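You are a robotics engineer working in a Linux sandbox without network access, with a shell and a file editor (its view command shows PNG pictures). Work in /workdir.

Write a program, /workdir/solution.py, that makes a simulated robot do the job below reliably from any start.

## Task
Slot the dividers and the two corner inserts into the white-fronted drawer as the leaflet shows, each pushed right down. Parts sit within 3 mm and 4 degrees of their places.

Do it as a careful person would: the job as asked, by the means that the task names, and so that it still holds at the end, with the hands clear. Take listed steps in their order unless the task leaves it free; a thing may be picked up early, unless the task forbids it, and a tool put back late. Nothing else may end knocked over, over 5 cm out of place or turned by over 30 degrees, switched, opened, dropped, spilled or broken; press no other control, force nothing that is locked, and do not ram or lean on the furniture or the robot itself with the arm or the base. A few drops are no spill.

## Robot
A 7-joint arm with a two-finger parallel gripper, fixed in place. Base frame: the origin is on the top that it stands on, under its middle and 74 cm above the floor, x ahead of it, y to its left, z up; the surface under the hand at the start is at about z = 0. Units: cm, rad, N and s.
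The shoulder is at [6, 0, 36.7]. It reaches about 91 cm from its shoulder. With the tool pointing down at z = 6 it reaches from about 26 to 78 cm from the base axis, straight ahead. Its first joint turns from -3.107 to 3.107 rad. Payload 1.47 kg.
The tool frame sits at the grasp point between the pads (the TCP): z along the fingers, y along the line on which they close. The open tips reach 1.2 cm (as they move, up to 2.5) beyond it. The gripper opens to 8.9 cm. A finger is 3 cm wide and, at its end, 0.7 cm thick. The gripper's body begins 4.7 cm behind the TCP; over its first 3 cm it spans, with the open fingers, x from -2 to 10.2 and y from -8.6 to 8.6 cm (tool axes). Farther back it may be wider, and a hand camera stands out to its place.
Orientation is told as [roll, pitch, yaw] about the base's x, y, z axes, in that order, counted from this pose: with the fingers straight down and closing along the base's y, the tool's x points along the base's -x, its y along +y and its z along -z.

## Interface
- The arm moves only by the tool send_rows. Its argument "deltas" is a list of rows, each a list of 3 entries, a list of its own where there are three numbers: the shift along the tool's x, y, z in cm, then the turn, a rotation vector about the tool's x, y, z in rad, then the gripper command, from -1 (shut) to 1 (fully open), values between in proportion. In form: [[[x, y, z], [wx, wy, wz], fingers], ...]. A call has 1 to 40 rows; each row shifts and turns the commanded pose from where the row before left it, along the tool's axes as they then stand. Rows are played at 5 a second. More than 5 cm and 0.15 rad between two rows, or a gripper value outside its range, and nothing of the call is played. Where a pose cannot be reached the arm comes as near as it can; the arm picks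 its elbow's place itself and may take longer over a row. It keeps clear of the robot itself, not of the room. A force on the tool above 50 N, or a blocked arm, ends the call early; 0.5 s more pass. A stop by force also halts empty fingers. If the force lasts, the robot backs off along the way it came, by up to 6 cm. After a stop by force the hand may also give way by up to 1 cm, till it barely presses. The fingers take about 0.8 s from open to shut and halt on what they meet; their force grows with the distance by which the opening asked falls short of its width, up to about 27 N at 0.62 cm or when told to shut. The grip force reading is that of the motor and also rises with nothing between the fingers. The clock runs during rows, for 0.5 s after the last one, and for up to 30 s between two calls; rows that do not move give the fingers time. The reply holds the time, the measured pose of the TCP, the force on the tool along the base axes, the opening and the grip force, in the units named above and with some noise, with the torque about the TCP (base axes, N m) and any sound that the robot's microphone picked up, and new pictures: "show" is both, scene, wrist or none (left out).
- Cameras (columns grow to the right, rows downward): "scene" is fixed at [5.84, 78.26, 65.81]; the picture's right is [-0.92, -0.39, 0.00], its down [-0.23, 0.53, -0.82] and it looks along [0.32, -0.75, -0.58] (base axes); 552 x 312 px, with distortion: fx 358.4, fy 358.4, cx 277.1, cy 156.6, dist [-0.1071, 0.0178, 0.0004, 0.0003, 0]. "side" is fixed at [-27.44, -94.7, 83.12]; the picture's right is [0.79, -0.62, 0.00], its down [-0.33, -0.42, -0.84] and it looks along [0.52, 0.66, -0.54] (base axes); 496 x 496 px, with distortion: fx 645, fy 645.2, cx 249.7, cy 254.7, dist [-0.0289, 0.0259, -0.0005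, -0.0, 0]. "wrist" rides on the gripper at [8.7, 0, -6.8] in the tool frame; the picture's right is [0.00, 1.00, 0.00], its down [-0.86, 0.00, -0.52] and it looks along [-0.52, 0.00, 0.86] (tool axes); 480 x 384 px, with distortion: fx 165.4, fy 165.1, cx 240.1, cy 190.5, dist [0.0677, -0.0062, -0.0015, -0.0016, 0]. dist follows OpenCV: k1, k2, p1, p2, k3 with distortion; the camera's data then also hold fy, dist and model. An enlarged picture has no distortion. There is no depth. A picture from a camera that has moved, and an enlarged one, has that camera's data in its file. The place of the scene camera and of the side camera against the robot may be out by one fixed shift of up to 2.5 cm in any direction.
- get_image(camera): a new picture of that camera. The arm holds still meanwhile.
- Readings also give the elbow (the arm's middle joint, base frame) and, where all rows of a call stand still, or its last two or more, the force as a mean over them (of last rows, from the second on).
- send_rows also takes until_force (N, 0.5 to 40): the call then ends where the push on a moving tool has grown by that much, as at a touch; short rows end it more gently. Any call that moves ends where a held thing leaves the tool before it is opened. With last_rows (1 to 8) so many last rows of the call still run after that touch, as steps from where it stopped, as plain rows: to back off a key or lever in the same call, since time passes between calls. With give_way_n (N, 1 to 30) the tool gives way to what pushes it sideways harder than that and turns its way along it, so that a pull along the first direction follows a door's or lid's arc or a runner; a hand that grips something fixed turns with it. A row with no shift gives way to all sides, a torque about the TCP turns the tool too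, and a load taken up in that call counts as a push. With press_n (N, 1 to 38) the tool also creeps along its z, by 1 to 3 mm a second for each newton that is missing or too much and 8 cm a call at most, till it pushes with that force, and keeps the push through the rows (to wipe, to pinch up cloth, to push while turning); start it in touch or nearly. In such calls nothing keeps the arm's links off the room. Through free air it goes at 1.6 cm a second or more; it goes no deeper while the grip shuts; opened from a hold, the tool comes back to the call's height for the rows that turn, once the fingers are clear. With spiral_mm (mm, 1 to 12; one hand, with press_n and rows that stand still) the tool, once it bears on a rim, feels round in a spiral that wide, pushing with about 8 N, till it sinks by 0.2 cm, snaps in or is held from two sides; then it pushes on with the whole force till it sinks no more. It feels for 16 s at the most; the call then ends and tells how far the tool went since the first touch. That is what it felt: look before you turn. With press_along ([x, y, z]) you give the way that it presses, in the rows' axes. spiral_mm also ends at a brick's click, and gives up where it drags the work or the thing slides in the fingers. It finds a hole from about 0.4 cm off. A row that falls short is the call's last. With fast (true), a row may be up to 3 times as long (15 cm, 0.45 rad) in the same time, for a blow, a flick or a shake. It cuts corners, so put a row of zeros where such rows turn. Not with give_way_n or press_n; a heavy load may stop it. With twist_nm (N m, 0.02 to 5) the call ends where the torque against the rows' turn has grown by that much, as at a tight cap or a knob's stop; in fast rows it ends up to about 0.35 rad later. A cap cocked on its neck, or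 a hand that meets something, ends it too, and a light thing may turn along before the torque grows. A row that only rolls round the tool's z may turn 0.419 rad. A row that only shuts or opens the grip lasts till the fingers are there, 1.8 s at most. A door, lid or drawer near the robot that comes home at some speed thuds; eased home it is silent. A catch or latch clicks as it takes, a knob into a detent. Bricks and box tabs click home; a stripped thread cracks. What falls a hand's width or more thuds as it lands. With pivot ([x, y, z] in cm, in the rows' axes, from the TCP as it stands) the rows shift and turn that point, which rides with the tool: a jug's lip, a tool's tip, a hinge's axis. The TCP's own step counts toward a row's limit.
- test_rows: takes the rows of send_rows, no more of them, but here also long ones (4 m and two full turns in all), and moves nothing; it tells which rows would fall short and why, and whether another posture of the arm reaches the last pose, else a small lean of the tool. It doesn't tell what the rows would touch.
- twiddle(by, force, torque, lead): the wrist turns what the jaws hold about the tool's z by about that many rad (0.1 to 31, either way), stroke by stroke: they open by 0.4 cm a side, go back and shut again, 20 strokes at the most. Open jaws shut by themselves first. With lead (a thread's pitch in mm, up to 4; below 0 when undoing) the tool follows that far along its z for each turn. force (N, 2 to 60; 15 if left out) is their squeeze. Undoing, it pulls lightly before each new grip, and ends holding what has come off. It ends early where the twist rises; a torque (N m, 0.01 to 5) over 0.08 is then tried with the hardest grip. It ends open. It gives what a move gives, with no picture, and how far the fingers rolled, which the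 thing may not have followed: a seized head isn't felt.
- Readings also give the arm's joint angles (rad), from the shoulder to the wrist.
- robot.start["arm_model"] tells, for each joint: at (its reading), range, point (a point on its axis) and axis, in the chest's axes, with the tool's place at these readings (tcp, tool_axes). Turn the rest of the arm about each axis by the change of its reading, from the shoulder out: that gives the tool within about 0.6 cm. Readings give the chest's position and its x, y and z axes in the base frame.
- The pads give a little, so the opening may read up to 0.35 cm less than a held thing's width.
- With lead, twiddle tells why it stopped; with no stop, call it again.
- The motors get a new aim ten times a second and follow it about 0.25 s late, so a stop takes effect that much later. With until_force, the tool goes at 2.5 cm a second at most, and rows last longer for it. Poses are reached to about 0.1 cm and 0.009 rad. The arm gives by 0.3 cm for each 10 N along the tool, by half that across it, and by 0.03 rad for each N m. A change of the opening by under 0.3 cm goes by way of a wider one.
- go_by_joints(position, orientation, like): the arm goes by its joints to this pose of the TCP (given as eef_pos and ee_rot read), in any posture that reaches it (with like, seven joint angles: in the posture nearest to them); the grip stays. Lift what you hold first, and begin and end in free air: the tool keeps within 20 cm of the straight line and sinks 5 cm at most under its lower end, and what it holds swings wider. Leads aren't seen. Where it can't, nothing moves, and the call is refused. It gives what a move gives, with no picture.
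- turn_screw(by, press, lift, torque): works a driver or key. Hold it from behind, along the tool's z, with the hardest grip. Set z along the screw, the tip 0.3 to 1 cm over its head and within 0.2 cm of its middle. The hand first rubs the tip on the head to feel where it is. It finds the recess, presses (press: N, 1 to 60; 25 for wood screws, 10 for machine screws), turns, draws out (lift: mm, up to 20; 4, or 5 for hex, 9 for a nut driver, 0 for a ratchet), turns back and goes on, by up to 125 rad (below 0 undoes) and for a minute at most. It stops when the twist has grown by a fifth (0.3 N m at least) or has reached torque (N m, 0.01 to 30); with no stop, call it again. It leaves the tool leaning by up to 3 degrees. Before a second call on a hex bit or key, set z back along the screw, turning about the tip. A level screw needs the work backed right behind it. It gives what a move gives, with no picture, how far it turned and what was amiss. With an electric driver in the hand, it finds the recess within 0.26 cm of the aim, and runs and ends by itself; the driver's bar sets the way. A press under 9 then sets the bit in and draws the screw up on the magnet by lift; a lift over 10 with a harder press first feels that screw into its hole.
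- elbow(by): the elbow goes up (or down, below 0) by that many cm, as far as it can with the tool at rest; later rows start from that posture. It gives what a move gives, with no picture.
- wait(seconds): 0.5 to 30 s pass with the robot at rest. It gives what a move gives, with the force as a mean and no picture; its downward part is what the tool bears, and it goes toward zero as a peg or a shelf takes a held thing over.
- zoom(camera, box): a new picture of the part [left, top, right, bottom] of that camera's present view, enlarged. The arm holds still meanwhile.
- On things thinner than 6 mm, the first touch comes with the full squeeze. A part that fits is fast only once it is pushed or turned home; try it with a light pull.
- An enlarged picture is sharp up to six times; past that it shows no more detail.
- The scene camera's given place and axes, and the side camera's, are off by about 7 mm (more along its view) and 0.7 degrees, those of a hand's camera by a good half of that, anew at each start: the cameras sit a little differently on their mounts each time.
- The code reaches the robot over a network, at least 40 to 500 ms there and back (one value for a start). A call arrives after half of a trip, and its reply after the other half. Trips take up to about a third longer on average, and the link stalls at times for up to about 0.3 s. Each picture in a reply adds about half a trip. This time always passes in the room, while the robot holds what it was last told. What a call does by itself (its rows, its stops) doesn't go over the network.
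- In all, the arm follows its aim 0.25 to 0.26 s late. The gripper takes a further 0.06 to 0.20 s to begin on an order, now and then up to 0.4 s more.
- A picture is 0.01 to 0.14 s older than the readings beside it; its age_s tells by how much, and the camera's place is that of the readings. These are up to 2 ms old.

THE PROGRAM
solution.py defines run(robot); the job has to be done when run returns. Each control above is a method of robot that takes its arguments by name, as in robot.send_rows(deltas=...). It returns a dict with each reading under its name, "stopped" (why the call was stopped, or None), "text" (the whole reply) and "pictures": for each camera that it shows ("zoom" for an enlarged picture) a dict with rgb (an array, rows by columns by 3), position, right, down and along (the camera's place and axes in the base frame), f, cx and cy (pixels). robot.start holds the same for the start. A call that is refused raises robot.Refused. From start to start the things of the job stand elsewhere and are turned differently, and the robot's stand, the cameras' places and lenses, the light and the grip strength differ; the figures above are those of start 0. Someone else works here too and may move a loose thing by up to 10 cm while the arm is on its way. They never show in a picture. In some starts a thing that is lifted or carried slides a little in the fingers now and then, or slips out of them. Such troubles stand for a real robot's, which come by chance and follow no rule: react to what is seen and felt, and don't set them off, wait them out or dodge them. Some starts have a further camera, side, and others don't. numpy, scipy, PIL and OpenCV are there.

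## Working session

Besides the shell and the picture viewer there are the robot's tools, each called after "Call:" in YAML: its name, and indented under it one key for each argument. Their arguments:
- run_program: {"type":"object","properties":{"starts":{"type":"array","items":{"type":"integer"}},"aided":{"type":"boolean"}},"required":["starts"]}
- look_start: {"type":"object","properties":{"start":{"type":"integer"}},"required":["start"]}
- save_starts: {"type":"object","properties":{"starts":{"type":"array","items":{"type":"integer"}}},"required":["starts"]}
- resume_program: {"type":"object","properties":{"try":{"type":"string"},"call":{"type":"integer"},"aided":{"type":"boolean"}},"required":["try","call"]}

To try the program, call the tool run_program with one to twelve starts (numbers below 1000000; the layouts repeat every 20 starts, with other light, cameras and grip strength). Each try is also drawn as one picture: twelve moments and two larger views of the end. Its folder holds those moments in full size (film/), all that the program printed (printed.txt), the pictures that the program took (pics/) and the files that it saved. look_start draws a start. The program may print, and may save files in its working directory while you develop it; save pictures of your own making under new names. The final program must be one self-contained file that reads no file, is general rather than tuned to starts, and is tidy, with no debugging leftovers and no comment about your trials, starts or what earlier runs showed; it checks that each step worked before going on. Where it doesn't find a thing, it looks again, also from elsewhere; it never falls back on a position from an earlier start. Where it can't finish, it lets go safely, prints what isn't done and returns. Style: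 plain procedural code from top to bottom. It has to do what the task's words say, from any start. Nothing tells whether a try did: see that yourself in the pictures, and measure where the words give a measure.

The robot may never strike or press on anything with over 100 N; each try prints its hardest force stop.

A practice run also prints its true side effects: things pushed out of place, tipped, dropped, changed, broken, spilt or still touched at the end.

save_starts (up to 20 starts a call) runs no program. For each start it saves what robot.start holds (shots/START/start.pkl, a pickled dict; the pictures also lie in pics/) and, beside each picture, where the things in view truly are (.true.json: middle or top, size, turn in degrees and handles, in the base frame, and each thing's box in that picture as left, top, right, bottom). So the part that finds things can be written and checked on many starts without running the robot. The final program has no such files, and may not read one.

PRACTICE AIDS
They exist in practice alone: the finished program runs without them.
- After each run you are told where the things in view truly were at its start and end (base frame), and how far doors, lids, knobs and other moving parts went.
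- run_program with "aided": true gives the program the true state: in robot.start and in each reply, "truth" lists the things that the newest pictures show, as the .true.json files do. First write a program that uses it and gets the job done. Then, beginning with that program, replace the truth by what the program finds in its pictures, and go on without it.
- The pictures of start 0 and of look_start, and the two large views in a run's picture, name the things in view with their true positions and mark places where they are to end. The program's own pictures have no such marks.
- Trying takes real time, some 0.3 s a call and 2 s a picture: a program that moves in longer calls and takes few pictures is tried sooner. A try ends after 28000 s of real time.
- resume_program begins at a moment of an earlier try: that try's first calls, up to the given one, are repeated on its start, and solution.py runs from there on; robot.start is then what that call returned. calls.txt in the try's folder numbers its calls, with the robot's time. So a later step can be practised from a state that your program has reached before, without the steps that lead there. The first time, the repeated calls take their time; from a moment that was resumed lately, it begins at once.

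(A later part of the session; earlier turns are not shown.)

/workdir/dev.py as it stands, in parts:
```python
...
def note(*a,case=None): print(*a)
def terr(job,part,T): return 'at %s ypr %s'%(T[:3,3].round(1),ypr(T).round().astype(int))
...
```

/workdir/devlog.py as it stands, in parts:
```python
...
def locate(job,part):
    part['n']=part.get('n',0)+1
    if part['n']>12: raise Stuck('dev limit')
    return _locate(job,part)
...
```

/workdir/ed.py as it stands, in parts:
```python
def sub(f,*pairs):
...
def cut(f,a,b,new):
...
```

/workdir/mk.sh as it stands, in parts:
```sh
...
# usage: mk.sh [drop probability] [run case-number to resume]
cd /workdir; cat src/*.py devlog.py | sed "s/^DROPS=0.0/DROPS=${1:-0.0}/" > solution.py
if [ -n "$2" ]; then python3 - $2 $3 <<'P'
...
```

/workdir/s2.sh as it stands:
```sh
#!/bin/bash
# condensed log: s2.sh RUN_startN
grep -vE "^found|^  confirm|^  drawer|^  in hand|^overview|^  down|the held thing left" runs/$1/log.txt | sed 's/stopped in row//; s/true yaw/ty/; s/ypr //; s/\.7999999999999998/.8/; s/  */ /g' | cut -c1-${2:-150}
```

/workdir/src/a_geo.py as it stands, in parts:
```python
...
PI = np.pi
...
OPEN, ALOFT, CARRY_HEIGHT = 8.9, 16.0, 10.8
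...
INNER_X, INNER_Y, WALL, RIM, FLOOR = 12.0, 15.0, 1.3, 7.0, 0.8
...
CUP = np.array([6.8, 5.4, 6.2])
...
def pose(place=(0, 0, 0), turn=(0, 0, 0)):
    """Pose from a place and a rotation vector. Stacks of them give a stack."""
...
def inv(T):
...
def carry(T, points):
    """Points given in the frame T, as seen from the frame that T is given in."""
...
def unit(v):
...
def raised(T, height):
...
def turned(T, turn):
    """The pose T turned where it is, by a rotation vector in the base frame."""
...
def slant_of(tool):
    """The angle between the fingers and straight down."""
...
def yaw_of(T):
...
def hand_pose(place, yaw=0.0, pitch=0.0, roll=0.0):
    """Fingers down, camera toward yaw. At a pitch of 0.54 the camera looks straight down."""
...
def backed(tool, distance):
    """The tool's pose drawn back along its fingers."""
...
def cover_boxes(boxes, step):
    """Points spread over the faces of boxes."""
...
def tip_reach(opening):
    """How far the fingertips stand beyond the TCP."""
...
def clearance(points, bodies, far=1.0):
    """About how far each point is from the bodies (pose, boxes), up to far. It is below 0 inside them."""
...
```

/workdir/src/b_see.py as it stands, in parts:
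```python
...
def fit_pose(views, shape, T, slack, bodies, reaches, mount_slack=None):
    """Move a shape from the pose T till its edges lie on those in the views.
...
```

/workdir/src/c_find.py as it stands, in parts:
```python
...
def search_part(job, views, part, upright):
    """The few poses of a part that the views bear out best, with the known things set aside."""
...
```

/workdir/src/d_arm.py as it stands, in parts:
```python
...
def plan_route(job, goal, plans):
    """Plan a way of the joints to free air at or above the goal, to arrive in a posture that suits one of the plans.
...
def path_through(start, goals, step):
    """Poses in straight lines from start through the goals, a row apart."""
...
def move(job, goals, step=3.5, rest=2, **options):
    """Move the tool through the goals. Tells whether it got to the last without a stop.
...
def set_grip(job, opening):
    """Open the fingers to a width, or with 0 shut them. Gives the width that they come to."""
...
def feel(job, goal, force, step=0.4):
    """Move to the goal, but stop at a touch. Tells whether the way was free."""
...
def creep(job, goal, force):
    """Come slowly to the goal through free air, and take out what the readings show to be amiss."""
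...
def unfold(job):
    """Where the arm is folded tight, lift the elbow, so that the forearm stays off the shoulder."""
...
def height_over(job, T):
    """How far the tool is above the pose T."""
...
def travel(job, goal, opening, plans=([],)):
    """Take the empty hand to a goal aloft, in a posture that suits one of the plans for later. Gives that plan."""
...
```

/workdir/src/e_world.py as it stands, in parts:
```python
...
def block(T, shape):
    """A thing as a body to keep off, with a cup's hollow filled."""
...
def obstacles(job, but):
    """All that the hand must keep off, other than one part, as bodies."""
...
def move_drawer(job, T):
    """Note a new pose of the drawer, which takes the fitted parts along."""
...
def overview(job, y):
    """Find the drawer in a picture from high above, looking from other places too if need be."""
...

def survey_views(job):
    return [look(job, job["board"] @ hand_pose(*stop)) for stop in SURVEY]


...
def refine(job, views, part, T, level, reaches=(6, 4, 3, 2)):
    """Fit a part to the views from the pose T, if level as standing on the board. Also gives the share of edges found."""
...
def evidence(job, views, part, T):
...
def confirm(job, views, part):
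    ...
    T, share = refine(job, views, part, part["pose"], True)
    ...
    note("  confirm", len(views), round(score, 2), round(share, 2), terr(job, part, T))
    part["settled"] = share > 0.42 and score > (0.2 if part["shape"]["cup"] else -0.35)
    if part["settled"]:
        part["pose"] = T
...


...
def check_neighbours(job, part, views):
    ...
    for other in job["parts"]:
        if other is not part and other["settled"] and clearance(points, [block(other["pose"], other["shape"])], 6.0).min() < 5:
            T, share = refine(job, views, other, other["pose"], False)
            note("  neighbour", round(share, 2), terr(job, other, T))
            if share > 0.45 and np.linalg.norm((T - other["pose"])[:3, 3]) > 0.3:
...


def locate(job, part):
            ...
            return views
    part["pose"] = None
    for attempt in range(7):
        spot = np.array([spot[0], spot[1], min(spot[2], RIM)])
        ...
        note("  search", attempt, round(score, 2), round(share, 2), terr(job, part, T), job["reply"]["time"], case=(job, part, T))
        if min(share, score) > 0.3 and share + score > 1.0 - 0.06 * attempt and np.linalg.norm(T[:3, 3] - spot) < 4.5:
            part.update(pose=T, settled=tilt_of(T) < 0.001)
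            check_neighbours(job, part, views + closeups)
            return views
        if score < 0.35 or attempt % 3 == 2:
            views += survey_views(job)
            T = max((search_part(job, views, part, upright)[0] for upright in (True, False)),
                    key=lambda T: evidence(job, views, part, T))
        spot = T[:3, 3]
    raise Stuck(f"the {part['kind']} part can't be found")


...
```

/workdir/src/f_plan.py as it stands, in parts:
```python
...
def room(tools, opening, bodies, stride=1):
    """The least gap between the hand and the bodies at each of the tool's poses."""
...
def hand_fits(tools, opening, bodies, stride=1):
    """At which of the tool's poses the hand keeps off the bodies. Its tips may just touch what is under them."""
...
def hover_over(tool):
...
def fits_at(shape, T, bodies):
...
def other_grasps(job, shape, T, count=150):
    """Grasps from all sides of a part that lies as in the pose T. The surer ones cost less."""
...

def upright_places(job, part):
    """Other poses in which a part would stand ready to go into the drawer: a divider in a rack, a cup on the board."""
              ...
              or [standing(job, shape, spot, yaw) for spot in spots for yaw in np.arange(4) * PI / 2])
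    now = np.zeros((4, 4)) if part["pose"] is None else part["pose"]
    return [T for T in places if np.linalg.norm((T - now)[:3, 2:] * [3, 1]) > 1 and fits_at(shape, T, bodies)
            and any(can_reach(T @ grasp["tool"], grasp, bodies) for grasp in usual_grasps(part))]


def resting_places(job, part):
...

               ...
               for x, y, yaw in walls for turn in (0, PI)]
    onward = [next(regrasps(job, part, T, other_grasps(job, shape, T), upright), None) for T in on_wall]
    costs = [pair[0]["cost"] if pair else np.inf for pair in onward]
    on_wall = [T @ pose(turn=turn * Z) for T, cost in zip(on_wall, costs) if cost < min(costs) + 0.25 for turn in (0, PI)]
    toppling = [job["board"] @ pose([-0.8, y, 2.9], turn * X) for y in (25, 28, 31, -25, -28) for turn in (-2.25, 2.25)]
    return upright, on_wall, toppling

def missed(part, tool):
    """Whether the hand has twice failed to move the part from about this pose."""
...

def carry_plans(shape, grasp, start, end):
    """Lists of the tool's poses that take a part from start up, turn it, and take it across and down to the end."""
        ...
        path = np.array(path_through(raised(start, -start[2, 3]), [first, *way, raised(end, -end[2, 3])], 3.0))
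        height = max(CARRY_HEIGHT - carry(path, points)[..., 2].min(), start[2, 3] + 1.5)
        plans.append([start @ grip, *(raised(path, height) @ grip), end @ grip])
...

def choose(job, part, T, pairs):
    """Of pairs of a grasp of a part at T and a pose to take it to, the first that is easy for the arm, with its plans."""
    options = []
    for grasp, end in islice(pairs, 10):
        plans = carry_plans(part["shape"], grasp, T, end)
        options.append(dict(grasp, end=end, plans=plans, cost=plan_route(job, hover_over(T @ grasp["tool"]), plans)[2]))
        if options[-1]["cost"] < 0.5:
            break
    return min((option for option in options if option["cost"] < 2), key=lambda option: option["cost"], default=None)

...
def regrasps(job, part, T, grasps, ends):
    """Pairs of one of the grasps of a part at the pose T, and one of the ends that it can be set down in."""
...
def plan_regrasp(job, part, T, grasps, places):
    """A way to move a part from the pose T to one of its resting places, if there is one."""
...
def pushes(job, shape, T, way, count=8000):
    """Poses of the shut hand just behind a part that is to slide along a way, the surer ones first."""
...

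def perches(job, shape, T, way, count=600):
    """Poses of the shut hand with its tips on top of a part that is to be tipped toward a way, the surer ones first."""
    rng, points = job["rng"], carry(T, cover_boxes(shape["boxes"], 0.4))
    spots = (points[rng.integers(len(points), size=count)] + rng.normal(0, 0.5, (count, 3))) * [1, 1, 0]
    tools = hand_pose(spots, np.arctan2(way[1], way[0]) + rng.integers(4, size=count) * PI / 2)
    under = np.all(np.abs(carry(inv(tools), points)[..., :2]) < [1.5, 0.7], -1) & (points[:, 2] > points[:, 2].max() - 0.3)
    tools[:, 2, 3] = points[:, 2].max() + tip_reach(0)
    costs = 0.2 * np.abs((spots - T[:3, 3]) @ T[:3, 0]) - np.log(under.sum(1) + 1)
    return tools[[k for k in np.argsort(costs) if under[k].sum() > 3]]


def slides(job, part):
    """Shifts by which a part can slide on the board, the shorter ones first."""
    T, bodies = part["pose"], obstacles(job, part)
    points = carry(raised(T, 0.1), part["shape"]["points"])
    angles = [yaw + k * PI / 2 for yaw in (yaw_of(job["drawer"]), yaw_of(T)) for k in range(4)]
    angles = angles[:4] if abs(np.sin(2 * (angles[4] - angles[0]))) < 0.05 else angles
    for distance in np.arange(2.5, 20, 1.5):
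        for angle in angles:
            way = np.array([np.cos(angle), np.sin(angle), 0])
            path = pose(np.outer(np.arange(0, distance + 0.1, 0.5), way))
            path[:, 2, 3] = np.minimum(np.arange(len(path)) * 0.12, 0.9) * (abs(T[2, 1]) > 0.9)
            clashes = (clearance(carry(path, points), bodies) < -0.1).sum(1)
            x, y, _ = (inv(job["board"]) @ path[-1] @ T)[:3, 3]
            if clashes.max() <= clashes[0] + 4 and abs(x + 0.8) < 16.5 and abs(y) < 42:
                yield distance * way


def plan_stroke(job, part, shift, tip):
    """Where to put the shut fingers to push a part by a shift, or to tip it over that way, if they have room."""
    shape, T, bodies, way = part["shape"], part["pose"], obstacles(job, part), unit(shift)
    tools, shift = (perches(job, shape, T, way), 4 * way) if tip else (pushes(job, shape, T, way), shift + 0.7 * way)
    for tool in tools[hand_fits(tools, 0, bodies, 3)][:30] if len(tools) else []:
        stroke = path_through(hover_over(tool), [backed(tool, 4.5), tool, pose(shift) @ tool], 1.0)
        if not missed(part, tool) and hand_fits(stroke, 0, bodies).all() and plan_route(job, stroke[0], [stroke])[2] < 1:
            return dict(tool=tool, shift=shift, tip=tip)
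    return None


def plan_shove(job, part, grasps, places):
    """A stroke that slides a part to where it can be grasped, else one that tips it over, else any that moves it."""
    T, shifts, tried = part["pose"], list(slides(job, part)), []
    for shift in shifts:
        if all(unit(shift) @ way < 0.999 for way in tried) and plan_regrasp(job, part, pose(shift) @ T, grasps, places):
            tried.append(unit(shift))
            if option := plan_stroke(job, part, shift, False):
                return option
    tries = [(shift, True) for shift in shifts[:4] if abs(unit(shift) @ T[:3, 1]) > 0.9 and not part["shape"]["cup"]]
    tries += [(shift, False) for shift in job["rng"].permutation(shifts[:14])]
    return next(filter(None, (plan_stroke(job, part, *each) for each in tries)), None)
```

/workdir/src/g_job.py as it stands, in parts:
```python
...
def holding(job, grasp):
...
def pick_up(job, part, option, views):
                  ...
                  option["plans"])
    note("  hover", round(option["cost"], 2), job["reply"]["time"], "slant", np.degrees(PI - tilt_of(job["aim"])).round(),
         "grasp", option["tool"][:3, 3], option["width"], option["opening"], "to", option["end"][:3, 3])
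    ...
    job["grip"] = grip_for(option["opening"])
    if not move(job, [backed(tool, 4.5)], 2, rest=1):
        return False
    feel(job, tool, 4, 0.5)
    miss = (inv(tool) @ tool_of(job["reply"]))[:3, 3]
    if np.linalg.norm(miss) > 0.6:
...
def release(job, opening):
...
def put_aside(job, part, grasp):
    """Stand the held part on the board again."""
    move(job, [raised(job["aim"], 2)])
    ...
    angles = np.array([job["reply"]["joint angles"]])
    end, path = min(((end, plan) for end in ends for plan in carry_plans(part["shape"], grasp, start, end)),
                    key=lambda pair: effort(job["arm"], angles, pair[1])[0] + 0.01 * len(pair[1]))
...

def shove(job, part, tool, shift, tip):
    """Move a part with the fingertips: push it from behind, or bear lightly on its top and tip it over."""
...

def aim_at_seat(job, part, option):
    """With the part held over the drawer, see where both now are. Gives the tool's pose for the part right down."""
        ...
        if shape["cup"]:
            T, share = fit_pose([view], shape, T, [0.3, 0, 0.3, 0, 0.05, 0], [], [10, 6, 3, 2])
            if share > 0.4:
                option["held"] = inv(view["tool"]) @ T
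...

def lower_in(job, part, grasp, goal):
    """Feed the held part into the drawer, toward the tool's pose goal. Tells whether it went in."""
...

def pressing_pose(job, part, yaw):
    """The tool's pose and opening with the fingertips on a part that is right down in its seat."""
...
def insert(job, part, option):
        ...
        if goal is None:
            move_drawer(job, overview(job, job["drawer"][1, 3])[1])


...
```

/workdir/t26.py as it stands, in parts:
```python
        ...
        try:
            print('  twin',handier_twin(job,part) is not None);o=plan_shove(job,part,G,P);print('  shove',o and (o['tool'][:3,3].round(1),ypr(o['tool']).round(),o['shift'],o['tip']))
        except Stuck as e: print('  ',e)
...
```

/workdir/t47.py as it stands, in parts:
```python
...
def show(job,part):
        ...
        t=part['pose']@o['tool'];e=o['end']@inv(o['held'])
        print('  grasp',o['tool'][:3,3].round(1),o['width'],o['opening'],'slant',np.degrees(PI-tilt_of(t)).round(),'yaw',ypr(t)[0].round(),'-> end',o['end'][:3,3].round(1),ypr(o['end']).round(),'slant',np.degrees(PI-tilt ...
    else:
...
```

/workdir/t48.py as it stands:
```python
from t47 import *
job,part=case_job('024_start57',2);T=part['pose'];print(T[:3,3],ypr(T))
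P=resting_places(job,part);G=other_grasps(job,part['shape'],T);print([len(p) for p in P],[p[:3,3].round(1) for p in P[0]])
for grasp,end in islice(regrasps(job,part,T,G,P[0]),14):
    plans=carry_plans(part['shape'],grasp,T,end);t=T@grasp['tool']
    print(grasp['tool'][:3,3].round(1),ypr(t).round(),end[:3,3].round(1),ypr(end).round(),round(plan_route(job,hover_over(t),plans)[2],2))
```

```bash
cd /workdir && sed -i "s/024_start57',2/024_start57',3/" t48.py && OMP_NUM_THREADS=1 timeout 500 python3 t48.py 2>&1 | grep -v Warn
```

```text
[ 37.462 -28.849   8.312] [-0.034  0.067 90.346]
[8, 6, 10] [array([33.5, 20.2,  3.7]), array([33.5, 20.2,  3.7]), array([33.5,  9.8,  3.7]), array([33.5,  9.8,  3.7]), array([33.5, 15. ,  3.7]), array([33.5, 15. ,  3.7]), array([ 33.5, -35.8,   3.7]), array([ 33.5, -35.8,   3.7])]
[-0.7  0.7  3. ] [  -1.    0. -118.] [ 33.5 -35.8   3.7] [0. 0. 0.] 2.08
[0.  0.7 3.3] [180.  -0. 118.] [ 33.5 -35.8   3.7] [-180.    0.    0.] 3.03
[-1.6  0.6  2.9] [-170.   -0.  118.] [ 33.5 -35.8   3.7] [-180.    0.    0.] 4.38
[-0.7  0.8  3.4] [  -0.    0. -118.] [ 33.5 -35.8   3.7] [0. 0. 0.] 2.59
[-0.1  0.8  3.5] [179.  -0. 118.] [ 33.5 -35.8   3.7] [-180.    0.    0.] 5.96
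[-0.6  0.8  3.5] [180.  -0. 118.] [ 33.5 -35.8   3.7] [-180.    0.    0.] 2.81
[0.5 0.8 3.5] [171.  -0. 118.] [ 33.5 -35.8   3.7] [-180.    0.    0.] 1.53
[1.6 0.8 3.4] [171.  -0. 118.] [ 33.5 -35.8   3.7] [-180.    0.    0.] 1.67
```

```bash
cd /workdir && cat ed.py && python3 - <<'P'
from ed import *
# ---- planning
sub('src/f_plan.py',
('''    now = np.zeros((4, 4)) if part["pose"] is None else part["pose"]
    return [T for T in places if np.linalg.norm((T - now)[:3, 2:] * [3, 1]) > 1 and fits_at(shape, T, bodies)
''','''    return [T for T in places if elsewhere(part, T) and fits_at(shape, T, bodies)
'''),
('''def upright_places(job, part):''','''def elsewhere(part, T):
    """Whether the pose T is another place for a part than its present one, or has another side up."""
    return part["pose"] is None or np.linalg.norm((T - part["pose"])[:3, 2:] * [3, 1]) > 1


def upright_places(job, part):'''),
('''    onward = [next(regrasps(job, part, T, other_grasps(job, shape, T), upright), None) for T in on_wall]
    costs = [pair[0]["cost"] if pair else np.inf for pair in onward]
    on_wall = [T @ pose(turn=turn * Z) for T, cost in zip(on_wall, costs) if cost < min(costs) + 0.25 for turn in (0, PI)]
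''','''    onward = [elsewhere(part, T) and choose(job, part, T, regrasps(job, part, T, other_grasps(job, shape, T), upright), 3)
              for T in on_wall]
    costs = [option["cost"] + option["effort"] if option else np.inf for option in onward]
    on_wall = [T @ pose(turn=turn * Z) for T, cost in zip(on_wall, costs) if cost < min(costs) + 0.5 for turn in (0, PI)]
'''),
('''def carry_plans(shape, grasp, start, end):''','''def carry_plans(shape, grasp, start, end, spare=0.0):'''),
('''height = max(CARRY_HEIGHT - carry(path, points)[..., 2].min(), start[2, 3] + 1.5)''','''height = max(CARRY_HEIGHT + spare - carry(path, points)[..., 2].min(), start[2, 3] + 1.5)'''),
('''def choose(job, part, T, pairs):''','''def choose(job, part, T, pairs, count=10):'''),
('''    for grasp, end in islice(pairs, 10):''','''    for grasp, end in islice(pairs, count):'''),
('''plans=plans, cost=plan_route(''','''plans=plans, effort=plan_route('''),
('''        if options[-1]["cost"] < 0.5:''','''        if options[-1]["effort"] < 0.5:'''),
('''if option["cost"] < 2), key=lambda option: option["cost"], default=None)''','''if option["effort"] < 2), key=lambda option: option["effort"], default=None)'''),
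)
cut('src/f_plan.py','def perches(','def slides(','''def perches(job, shape, T, way, count=600):
    """Poses of the shut hand with its tips on top of a part that is to be dragged along a way, the surer ones first."""
    rng, points = job["rng"], carry(T, cover_boxes(shape["boxes"], 0.4))
    spots = (points[rng.integers(len(points), size=count)] + rng.normal(0, 0.5, (count, 3))) * [1, 1, 0]
    tools = hand_pose(spots, np.arctan2(way[1], way[0]) + rng.integers(4, size=count) * PI / 2)
    heights = points[:, 2] * np.all(np.abs(carry(inv(tools), points)[..., :2]) < [1.5, 0.7], -1)
    tops = heights.max(1)
    touching = (heights > tops[:, None] - 0.3).sum(1) * (tops > 0)
    tools[:, 2, 3] = tops + tip_reach(0)
    costs = 0.2 * np.linalg.norm((spots - T[:3, 3])[:, :2], axis=1) - np.log(touching + 1) - 0.5 * tops
    return tools[[k for k in np.argsort(costs) if touching[k] > 3]]


def is_flat(part):
    return abs(part["pose"][2, 1]) > 0.9 and not part["shape"]["cup"]


''')
s=open('src/f_plan.py').read()
s=s[:s.index('def slides(')]+'''def slides(job, part):
    """Shifts by which a part can slide, the shorter ones first, each with the pose that it would then have.

    A divider that lies flat may climb onto the rails on its way.
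    """
    shape, T, bodies = part["shape"], part["pose"], obstacles(job, part)
    level = turned(T, np.cross(T[:3, 1] * np.sign(T[2, 1]), Z))
    angles = [yaw + k * PI / 2 for yaw in (yaw_of(job["drawer"]), yaw_of(T)) for k in range(4)]
    angles = angles[:4] if abs(np.sin(2 * (angles[4] - angles[0]))) < 0.05 else angles
    for distance in (*np.arange(2, 8), *np.arange(8, 20, 1.5)):
        for angle in angles:
            way = np.array([np.cos(angle), np.sin(angle), 0])
            path = pose(np.outer(np.arange(0, distance + 0.1, 0.5), way))
            path[:, 2, 3] = 0.1 + np.minimum(np.arange(len(path)) * 0.12, 0.9) * is_flat(part)
            clashes = (clearance(carry(path @ T, shape["points"]), bodies) < -0.05).sum(1)
            ends = [pose(distance * way) @ T]
            if is_flat(part):
                ends[:0] = [pose(distance * way + (job["board"] - T)[2, 3] * Z + z * Z) @ level for z in (0.3, 1.3)]
            x, y, _ = (inv(job["board"]) @ ends[0])[:3, 3]
            if clashes.max() <= clashes[0] + 2 and abs(x + 0.8) < 16.5 and abs(y) < 42:
                yield distance * way, next((end for end in ends if fits_at(shape, end, bodies)), ends[-1])


def plan_stroke(job, part, shift, drag):
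    """Where to put the shut fingers to drag a part by a shift, or else to push it, if they have room."""
    shape, T, bodies, way = part["shape"], part["pose"], obstacles(job, part), unit(shift)
    tools, shift = (perches(job, shape, T, way), shift) if drag else (pushes(job, shape, T, way), shift + 0.7 * way)
    for tool in tools[hand_fits(tools, 0, bodies, 3)][:30] if len(tools) else []:
        stroke = path_through(hover_over(tool), [backed(tool, 4.5), tool, pose(shift) @ tool], 1.0)
        if not missed(part, tool) and hand_fits(stroke, 0, bodies).all() and plan_route(job, stroke[0], [stroke])[2] < 1:
            return dict(tool=tool, shift=shift, drag=drag)
    return None


def plan_shove(job, part, grasps, places):
    """A stroke that slides a part to where it can be grasped, else one that tips it over, else any that moves it."""
    T, options, tried = part["pose"], list(slides(job, part)), []
    means = (True, False) if is_flat(part) else (False,)
    for shift, end in options:
        if all(unit(shift) @ way < 0.999 for way in tried) and plan_regrasp(job, part, end, grasps, places):
            tried.append(unit(shift))
            if stroke := next(filter(None, (plan_stroke(job, part, shift, drag) for drag in means)), None):
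                return stroke
    shifts = [shift for shift, _ in options[:14]]
    tries = [(4 * unit(shift), True) for shift in shifts[:4] if abs(unit(shift) @ T[:3, 1]) > 0.9 and not part["shape"]["cup"]]
    tries += [(shift, drag) for shift in job["rng"].permutation(shifts) for drag in means]
    return next(filter(None, (plan_stroke(job, part, *each) for each in tries)), None)
'''
open('src/f_plan.py','w').write(s)

# ---- job
sub('src/g_job.py',
('round(option["cost"], 2), job','round(option["effort"], 2), job'),
('''    if not move(job, [backed(tool, 4.5)], 2, rest=1):
        return False
    feel(job, tool, 4, 0.5)
''','''    if move(job, [backed(tool, 4.5), tool], 0.5, rest=1, until_force=4):
        pass
'''),
)
P
grep -n "" src/g_job.py | sed -n 8,40p
```

```text
def sub(f,*pairs):
    s=open(f).read()
    for a,b in pairs:
        assert s.count(a)==1,(f,a,s.count(a))
        s=s.replace(a,b)
    open(f,'w').write(s)
def cut(f,a,b,new):
    s=open(f).read();i=s.index(a);j=s.index(b,i) if b else len(s)
    open(f,'w').write(s[:i]+new+s[j:])
8:
9:def pick_up(job, part, option, views):
10:    """Take a part and carry it to over its new place. Tells whether the hand is there with it."""
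11:    path = travel(job, hover_over(part["pose"] @ option["tool"]), OPEN if part["shape"]["cup"] else option["opening"],
12:                  option["plans"])
13:    note("  hover", round(option["effort"], 2), job["reply"]["time"], "slant", np.degrees(PI - tilt_of(job["aim"])).round(),
14:         "grasp", option["tool"][:3, 3], option["width"], option["opening"], "to", option["end"][:3, 3])
15:    if part["settled"] and not confirm(job, views + [picture(job)], part):
16:        return False
17:    tool, part["settled"] = part["pose"] @ option["tool"], False
18:    part["misses"].append(tool)
19:    job["grip"] = grip_for(option["opening"])
20:    if move(job, [backed(tool, 4.5), tool], 0.5, rest=1, until_force=4):
21:        pass
22:    miss = (inv(tool) @ tool_of(job["reply"]))[:3, 3]
23:    if np.linalg.norm(miss) > 0.6:
24:        note("  BLOCKED", miss)
25:        move(job, [backed(tool, 4.5)], 2, rest=0)
26:        return False
27:    option["held"] = pose(-miss * [1, 0, 1]) @ option["held"]
28:    set_grip(job, 0)
29:    if job["reply"]["opening"] > 0.25:
30:        feel(job, raised(job["aim"], 1.5), 15, 0.5)
31:    if not holding(job, option):
32:        note("  EMPTY", job["reply"]["opening"])
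33:        release(job, option["opening"])
34:        return False
35:    part["misses"].clear()
36:    return haul(job, part, option, [raised(job["aim"], path[1][2, 3] - job["aim"][2, 3]), *path[1:-1]])
37:
38:
39:def haul(job, part, grasp, path):
40:    """Carry the held part along a path. Where the arm can't, take it back. Tells whether it got there."""
```

```bash
cd /workdir && python3 - <<'P'
from ed import *
sub('src/g_job.py',
('''    if move(job, [backed(tool, 4.5), tool], 0.5, rest=1, until_force=4):
        pass
''','''    if not feel(job, backed(tool, 4.5), 6, 0.5):
        return False
    feel(job, tool, 4, 0.5)
'''),
('''    set_grip(job, 0)
    if job["reply"]["opening"] > 0.25:
        feel(job, raised(job["aim"], 1.5), 15, 0.5)
    if not holding(job, option):
        note("  EMPTY", job["reply"]["opening"])
        release(job, option["opening"])
        return False
''','''    if not grip_and_lift(job, option):
        return False
'''),
('''def pick_up(job, part, option, views):''','''def grip_and_lift(job, grasp):
    """Shut the fingers and lift a little, so that a part held askew can swing square. Tells whether it is held."""
    start = job["aim"]
    set_grip(job, 0)
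    for height in (1.5, 3.5, 6):
        if job["reply"]["opening"] < 0.25 or not feel(job, raised(start, height), 15, 0.5) or holding(job, grasp):
            break
    if holding(job, grasp):
        return True
    note("  EMPTY", job["reply"]["opening"])
    if job["reply"]["opening"] > 0.25:
        feel(job, start, 4, 0.5)
    release(job, grasp["opening"])
    return False


def pick_up(job, part, option, views):'''),
('''carry_plans(part["shape"], grasp, start, end)),''','''carry_plans(part["shape"], grasp, start, end, 4)),'''),
('''    """Stand the held part on the board again."""''','''    """Stand the held part on the board again. It is carried high, as it may hang crooked."""'''),
)
cut('src/g_job.py','def shove(','def aim_at_seat(','''def shove(job, part, tool, shift, drag):
    """Move a part with the fingertips: bear lightly on its top and drag it, or push it from behind."""
    note("  SHOVE", "drag" if drag else "push", tool[:3, 3], np.degrees(slant_of(tool)).round(), shift)
    travel(job, hover_over(tool), 0, [[tool, pose(shift) @ tool]])
    unfold(job)
    part["misses"].append(tool)
    if feel(job, backed(tool, 4.5), 6, 0.5):
        free = feel(job, backed(tool, -0.6 if drag else 0), 2.5, 0.3)
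        start = job["aim"]
        if drag and not free and abs(height_over(job, tool)) < 0.6:
            move(job, [pose(shift) @ start], 0.3, press_n=3)
        elif free and not drag:
            feel(job, pose(shift) @ start, 4, 0.3)
            move(job, [pose(-0.4 * unit(shift)) @ job["aim"]], rest=0)
        part["pose"] = pose((job["aim"] - start)[:3, 3]) @ part["pose"]
        note("  shoved", (job["aim"] - start)[:3, 3], job["reply"]["force"])
        move(job, [backed(job["aim"], 4.5)], 2, rest=0)
    part["settled"] = False
    find_drawer_again(job)


''')
cut('src/g_job.py','def lower_in(','def pressing_pose(','''def sink(job, grasp, goal, forces, step):
    """Lower the held part toward the tool's pose goal, harder if it rubs. Gives how far above that it ends."""
    for force in forces:
        if not holding(job, grasp) or feel(job, goal, force, step) or height_over(job, goal) < 0.3:
            break
    note("  sink", force, round(height_over(job, goal), 2), job["reply"]["wrist_torque"])
    return height_over(job, goal)


def lower_in(job, part, grasp, goal):
    """Feed the held part into the drawer, toward the tool's pose goal. Tells whether it went in.

    Where it catches, it may have slid in the fingers, so it is tried a little to either side.
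    """
    mouth = RIM - FLOOR
    lowest = tip_reach(grasp["width"]) + 0.4 - grasp["tool"][2, 3] + CUP[2] / 2 if part["shape"]["cup"] else -0.1
    for shift in (0, 0.25, -0.25, 0.5, -0.5):
        aim = goal @ pose(shift * X)
        creep(job, raised(aim, mouth + 0.4), 2)
        inside = (sink(job, grasp, raised(aim, mouth - 1.8), (2.5, 5), 0.2) < 0.4
                  and sink(job, grasp, raised(aim, lowest), (4, 8), 0.4) < 1.2)
        if inside or not holding(job, grasp):
            return inside
        move(job, [raised(aim, mouth + 0.8)], 1)
    return False


''')
sub('src/g_job.py',
('''            move_drawer(job, overview(job, job["drawer"][1, 3])[1])
''','''            find_drawer_again(job)
'''),
('''            T, share = fit_pose([view], shape, T, [0.3, 0, 0.3, 0, 0.05, 0], [], [10, 6, 3, 2])
''','''            T, share = max((fit_pose([view], shape, T @ pose(slid * X), [0.3, 0, 0.3, 0, 0.05, 0], [], [10, 6, 3, 2])
                            for slid in (0, -1, 1, -2, 2, -3, 3)), key=lambda fit: fit[1])
            note("  cup in hand", round(share, 2), terr(job, part, T))
'''))
# ---- world
sub('src/e_world.py',
('''def survey_views(job):''','''def find_drawer_again(job):
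    """Bring the drawer's pose up to date, as it stands loose on the board."""
    move_drawer(job, overview(job, job["drawer"][1, 3])[1])


def survey_views(job):'''),
('''    part["settled"] = share > 0.42 and score > (0.2 if part["shape"]["cup"] else -0.35)
''','''    part["settled"] = (share > 0.42 and score > 0.2) if part["shape"]["cup"] else (share > 0.52 and score > -0.45)
'''),
('''        if other is not part and other["settled"] and clearance(points, [block(other["pose"], other["shape"])], 6.0).min() < 5:
            T, share = refine(job, views, other, other["pose"], False)
''','''        loose = other["seat"] is None and other["pose"] is not None
        if loose and clearance(points, [block(other["pose"], other["shape"])], 6.0).min() < 5:
            foot = pose(-other["shape"]["half"][2] * Z)
            starts = [other["pose"] @ foot @ pose(turn=lean * X) @ inv(foot) for lean in (0, -0.24, 0.24)]
            T, share = max((refine(job, views, other, T, False) for T in starts), key=lambda fit: fit[1])
'''),
('''    part["pose"] = None
    for attempt in range(7):''','''    part["pose"], guesses = None, []
    for attempt in range(7):'''),
('''        if min(share, score) > 0.3 and share + score > 1.0 - 0.06 * attempt and np.linalg.norm(T[:3, 3] - spot) < 4.5:
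''','''        doubt = 0.03 * attempt
        if min(share, score) > 0.3 - doubt and share + score > 1 - 2.4 * doubt and np.linalg.norm(T[:3, 3] - spot) < 4.5:
'''),
('''        if score < 0.35 or attempt % 3 == 2:
            views += survey_views(job)
            T = max((search_part(job, views, part, upright)[0] for upright in (True, False)),
                    key=lambda T: evidence(job, views, part, T))
''','''        guesses.append(T)
        if score < 0.35 or attempt % 3 == 2:
            views += survey_views(job)
            guesses += [search_part(job, views, part, upright)[0] for upright in (True, False)]
            T = max(guesses, key=lambda T: evidence(job, views, part, T))
'''))
s=open('t26.py').read().replace("round(o['cost'],2)","round(o['effort'],2)").replace("o['tip']","o['drag']");open('t26.py','w').write(s)
s=open('t47.py').read().replace("round(o['cost'],2)","round(o['effort'],2)");open('t47.py','w').write(s)
P
./mk.sh; OMP_NUM_THREADS=1 timeout 560 python3 t47.py 024_start57 3 5 2>&1 | grep -v Warn;  OMP_NUM_THREADS=1 timeout 400 python3 t26.py lw 2>&1 | grep -v Warn | cut -c1-200
```

```text
1781 solution.py
== long [ 37.5 -28.8   8.3] [-0.  0. 90.] places [8, 6, 10] 18.5
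  grasp [ 0.3 -0.3  0. ] 5.5 8.3 slant 0.0 yaw 180.0 -> end [ 37.5 -28.7   8.3] [-180.    0.   90.] slant 0.0 cost 0.15
  time 31.1
== long [ 36.9 -33.1   2. ] [   0.    0. -104.] places [8, 6, 10] 23.5
  twin False
  shove {'tool': (array([ 38.1, -33.6,   4.9]), array([  0.,   0., 180.])), 'shift': array([ 0., -4.,  0.]), 'drag': True}
  time 34.1
== lw rails lengthwise clear -0.0 [([3.0, 16.0], [0.0, -1.0]), ([3.0, 16.0], [0.0, 1.0]), ([3.0, -16.0], [0.0, -1.0])] 11.4
  twin True
  shove (array([33.4, 20.8,  4.9]), array([180.,   0., 180.]), array([2., 0., 0.]), True)
  time 17.6
== lw near wall lengthwise clear -0.15 [([3.0, 16.0], [0.0, -1.0]), ([3.0, 16.0], [0.0, 1.0]), ([3.0, -16.0], [0.0, -1.0])] 11.1
  twin True
  shove (array([32.7, 17.2,  4.9]), array([ 90.,   0., 180.]), array([6., 0., 0.]), True)
  time 23.7
== lw by wall lengthwise clear 0.01 [([3.0, 16.0], [0.0, -1.0]), ([3.0, -16.0], [0.0, -1.0]), ([3.0, -16.0], [0.0, 1.0])] 15.9
  twin True
  shove (array([32. , 14.9,  8.9]), array([180.,   0., 180.]), array([0., 4., 0.]), True)
  time 29.0
== lw lean wall lengthwise clear 0.01 [([3.0, 16.0], [0.0, -1.0]), ([3.0, -16.0], [0.0, -1.0]), ([3.0, -16.0], [0.0, 1.0])] 14.9
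  twin True
  shove (array([20. , 16.5,  5.1]), array([ 90.,   0., 179.]), array([5.7, 0. , 0. ]), False)
  time 20.7
== lw flat by wall lengthwise clear 0.01 [([3.0, 16.0], [0.0, -1.0]), ([3.0, -16.0], [0.0, -1.0]), ([3.0, -16.0], [0.0, 1.0])] 14.8
  twin True
  shove (array([32.1, 18.6,  5. ]), array([  0.,   0., 180.]), array([5., 0., 0.]), True)
  time 23.3
== lw wedged lengthwise clear -0.14 [([3.0, 16.0], [0.0, -1.0]), ([3.0, -16.0], [0.0, -1.0]), ([3.0, -16.0], [0.0, 1.0])] 14.8
  twin True
  shove (array([33.6, 16.2,  4.9]), array([ 90.,   0., 180.]), array([6., 0., 0.]), True)
  time 21.1
```

```bash
cd /workdir && ./mk.sh 0 024_start57 5; awk '{print}' runs/024_start57/calls.txt | grep -nE " 68[0-9]\.[0-9]" | head -8
```

```text
case after about 287 calls, time 684.6
1781 solution.py
283:283 680.7 s go_by_joints
284:284 682.6 s go_by_joints
285:285 684.6 s send_rows
286:286 685.0 s get_image
287:287 685.7 s zoom
```

Call:
resume_program:
  try: "024_start57"
  call: 287
  aided: true

```text
start 57: the program ran to its end; ended at 1536 s after 307 calls; force stops 0; side effects: none; picture: runs/025_start57/film.png
truly, at the start (base frame, cm): lengthwise divider middle [33.5, 9.8, 3.7], turned 0.0 degrees; lengthwise divider middle [33.5, 15.0, 3.7], turned 0.0 degrees; lengthwise divider middle [33.5, 20.2, 3.7], turned 0.0 degrees; long cross divider middle [33.5, -35.8, 3.7], turned 0.0 degrees; medium cross divider middle [26.7, -41.0, 3.7], turned 0.0 degrees; medium cross divider middle [26.7, -46.2, 3.7], turned 0.0 degrees; short cross divider middle [44.0, -41.0, 3.7], turned 0.0 degrees; short cross divider middle [44.0, -46.2, 3.7], turned 0.0 degrees; corner insert middle [38.5, 27.2, 4.0], turned 0.0 degrees; corner insert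 middle [38.5, -53.2, 4.0], turned 0.0 degrees; drawer leaflet middle [61.8, -13.0, 13.3], turned -90.0 degrees; maple drawer box middle [33.5, -13.0, 5.0], turned -90.0 degrees; drawer job board middle [33.5, -13.0, 1.0], turned -90.0 degrees
truly, at the end (base frame, cm): lengthwise divider middle [34.3, -20.5, 4.5], turned 0.0 degrees; lengthwise divider middle [34.3, -13.0, 4.5], turned 0.0 degrees; lengthwise divider middle [34.3, -5.5, 4.5], turned 0.0 degrees; long cross divider middle [40.3, -12.9, 4.5], turned -90.0 degrees; medium cross divider middle [26.7, -41.5, 3.6], turned 0.0 degrees; medium cross divider middle [26.7, -46.2, 3.7], turned 0.0 degrees; short cross divider middle [44.0, -41.5, 3.6], turned 0.0 degrees; short cross divider middle [44.0, -46.2, 3.7], turned 0.0 degrees; corner insert middle [38.5, 27.2, 4.0], turned 0.0 degrees; corner insert middle [38.5, -53.2, 4.0], turned 0.0 degrees; maple drawer box middle [33.5, -13.0, 5.0], turned -90.0 degrees; drawer job board middle [33.5, -13.0, 1.0], turned -90.0 degrees; drawer leaflet middle [61.8, -13.0, 13.3], turned -90.0 degrees
Stopped: resumed part done. Not fitted: medium, medium, short, short, teal, white.
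```

```bash
cd /workdir; ./s2.sh 025_start57 160 | grep -v VERD
```

```text
long 672.7
 search 0 0.92 0.74 at [ 36.9 -34.2 2.2] [ 0 0 -109] err [-0.08 -0.03 0.07] ty 0 tilt 109 707.5
 neighbour 0.8 at [ 26.7 -41.5 3.7] [ 0 0 14] err [-0.03 -0. 0.14] ty 0 tilt 14
 neighbour 0.8 at [ 44. -41.5 3.7] [ 0 0 14] err [-0.04 -0. 0.14] ty 0 tilt 14
 SHOVE drag [ 36.54 -33.73 4.88] 0.0 [ 0. -2. 0.]
 shoved [-0.06 -2.06 0.08] [0.7, 2.1, 3.0]
long 773.8
 search 0 0.91 0.78 at [ 36.9 -34.6 2.3] [ 0 0 -112] err [ 0. -0.08 0.09] ty 0 tilt 112 805.3
 neighbour 0.75 at [ 26.7 -41.5 3.8] [ 0 0 14] err [-0.02 -0.01 0.18] ty 0 tilt 14
 neighbour 0.78 at [ 44. -41.5 3.8] [ 0 0 14] err [-0.02 -0.02 0.15] ty 0 tilt 14
 SHOVE drag [ 36.51 -34.05 5. ] 0.0 [-9.5 -0. 0. ]
 shoved [-9.57 0.07 -0.03] [0.2, -0.3, 1.1]
long 878.0
 search 0 0.9 0.75 at [ 28.9 -34.2 2.2] [ 0 0 -109] err [-0.01 -0.02 0.09] ty 0 tilt 109 909.5
 neighbour 0.79 at [ 26.7 -41.5 3.7] [ 0 0 14] err [-0.03 -0.03 0.15] ty 0 tilt 14
 neighbour 0.81 at [ 44. -41.5 3.7] [ 0 -1 14] err [-0.04 -0.01 0.14] ty 0 tilt 14
 SHOVE drag [ 27.96 -33.62 4.9 ] 0.0 [-2. 0. 0.]
 shoved [-1.88 0.05 -0.07] [1.8, 1.6, 4.0]
long 967.0
 search 0 0.94 0.74 at [ 27.6 -34.2 2.2] [180 0 109] err [-0.03 -0.01 0.06] ty 0 tilt 109 1000.0
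 neighbour 0.8 at [ 26.7 -41.5 3.7] [ 0 0 14] err [-0.02 -0.02 0.13] ty 0 tilt 14
 neighbour 0.81 at [ 44. -41.5 3.7] [ 0 0 14] err [-0.03 0. 0.12] ty 0 tilt 14
 REGRASP
 hover 0.32 1041.1 slant 0.0 grasp [13.4 0.17 -0.06] 5.5 8.3 to [ 37.54 -28.67 8.25]
 EMPTY 0.61
long 1065.9
 search 0 0.57 0.88 at [ 27.6 -34.3 3.8] [ 0 0 -180] err [-0.07 -0.06 0.06] ty 0 tilt 180 1101.3
 REGRASP
 hover 0.17 1140.6 slant 0.0 grasp [-0.99 -0. -2.62] 0.6 2.4 to [33.48 18. 3.85]
 set down -0.26 0.61
long 1173.2
 search 0 1.1 0.7 at [33.4 17.8 2.3] [180 0 90] err [-0.07 -0.02 0.11] ty 0 tilt 90 1218.1
 neighbour 0.74 at [38.5 27.2 4.1] [-180 0 0] err [-0.04 -0.04 0.11] ty 0 tilt 0
 REGRASP
 hover 0.11 1261.8 slant 0.0 grasp [-14.25 0.86 -0. ] 5.5 8.3 to [37.52 2.73 8.25]
 set down 0.15 5.49
long 1286.7
 search 0 0.94 0.81 at [37.5 2.7 8.3] [ 0 0 -89] err [-0.08 -0.03 0.13] ty 0 tilt 90 1330.5
 REGRASP
 hover 0.3 1372.9 slant 61.0 grasp [-0.01 -0.63 2.89] 0.6 3.4 to [33.47 9.82 3.7 ]
 set down 0.12 0.62
long 1416.6
 search 0 0.8 0.74 at [33.4 9.7 3.7] [180 0 0] err [-0.02 -0.07 0. ] ty 180 tilt 0 1451.1
 hover 0.26 1479.9 slant 0.0 grasp [2.3 0. 2.05] 0.6 1.8 to [ 40.33 -12.97 4.5 ]
 sink 2.5 0.29 [-0.01, 0.01, 0.04]
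 sink 8 0.18 [-0.01, 0.02, 0.07]
 pressed -0.05 1522.2
STUCK resumed part done
end None
```

```bash
cd /workdir && python3 - <<'P'
from ed import *
sub('src/f_plan.py',('np.log(touching + 1) - 0.5 * tops','np.log(touching + 1) - 1.5 * tops'))
sub('src/g_job.py',('backed(tool, -0.6 if drag else 0)','backed(tool, -1.4 if drag else 0)'),
('if drag and not free and abs(height_over(job, tool)) < 0.6:','if drag and not free and height_over(job, tool) < 0.6:'))
sub('devlog.py',("part['n']>12","part['n']>17"))
P
./mk.sh 0.25
```

```text
1781 solution.py
```

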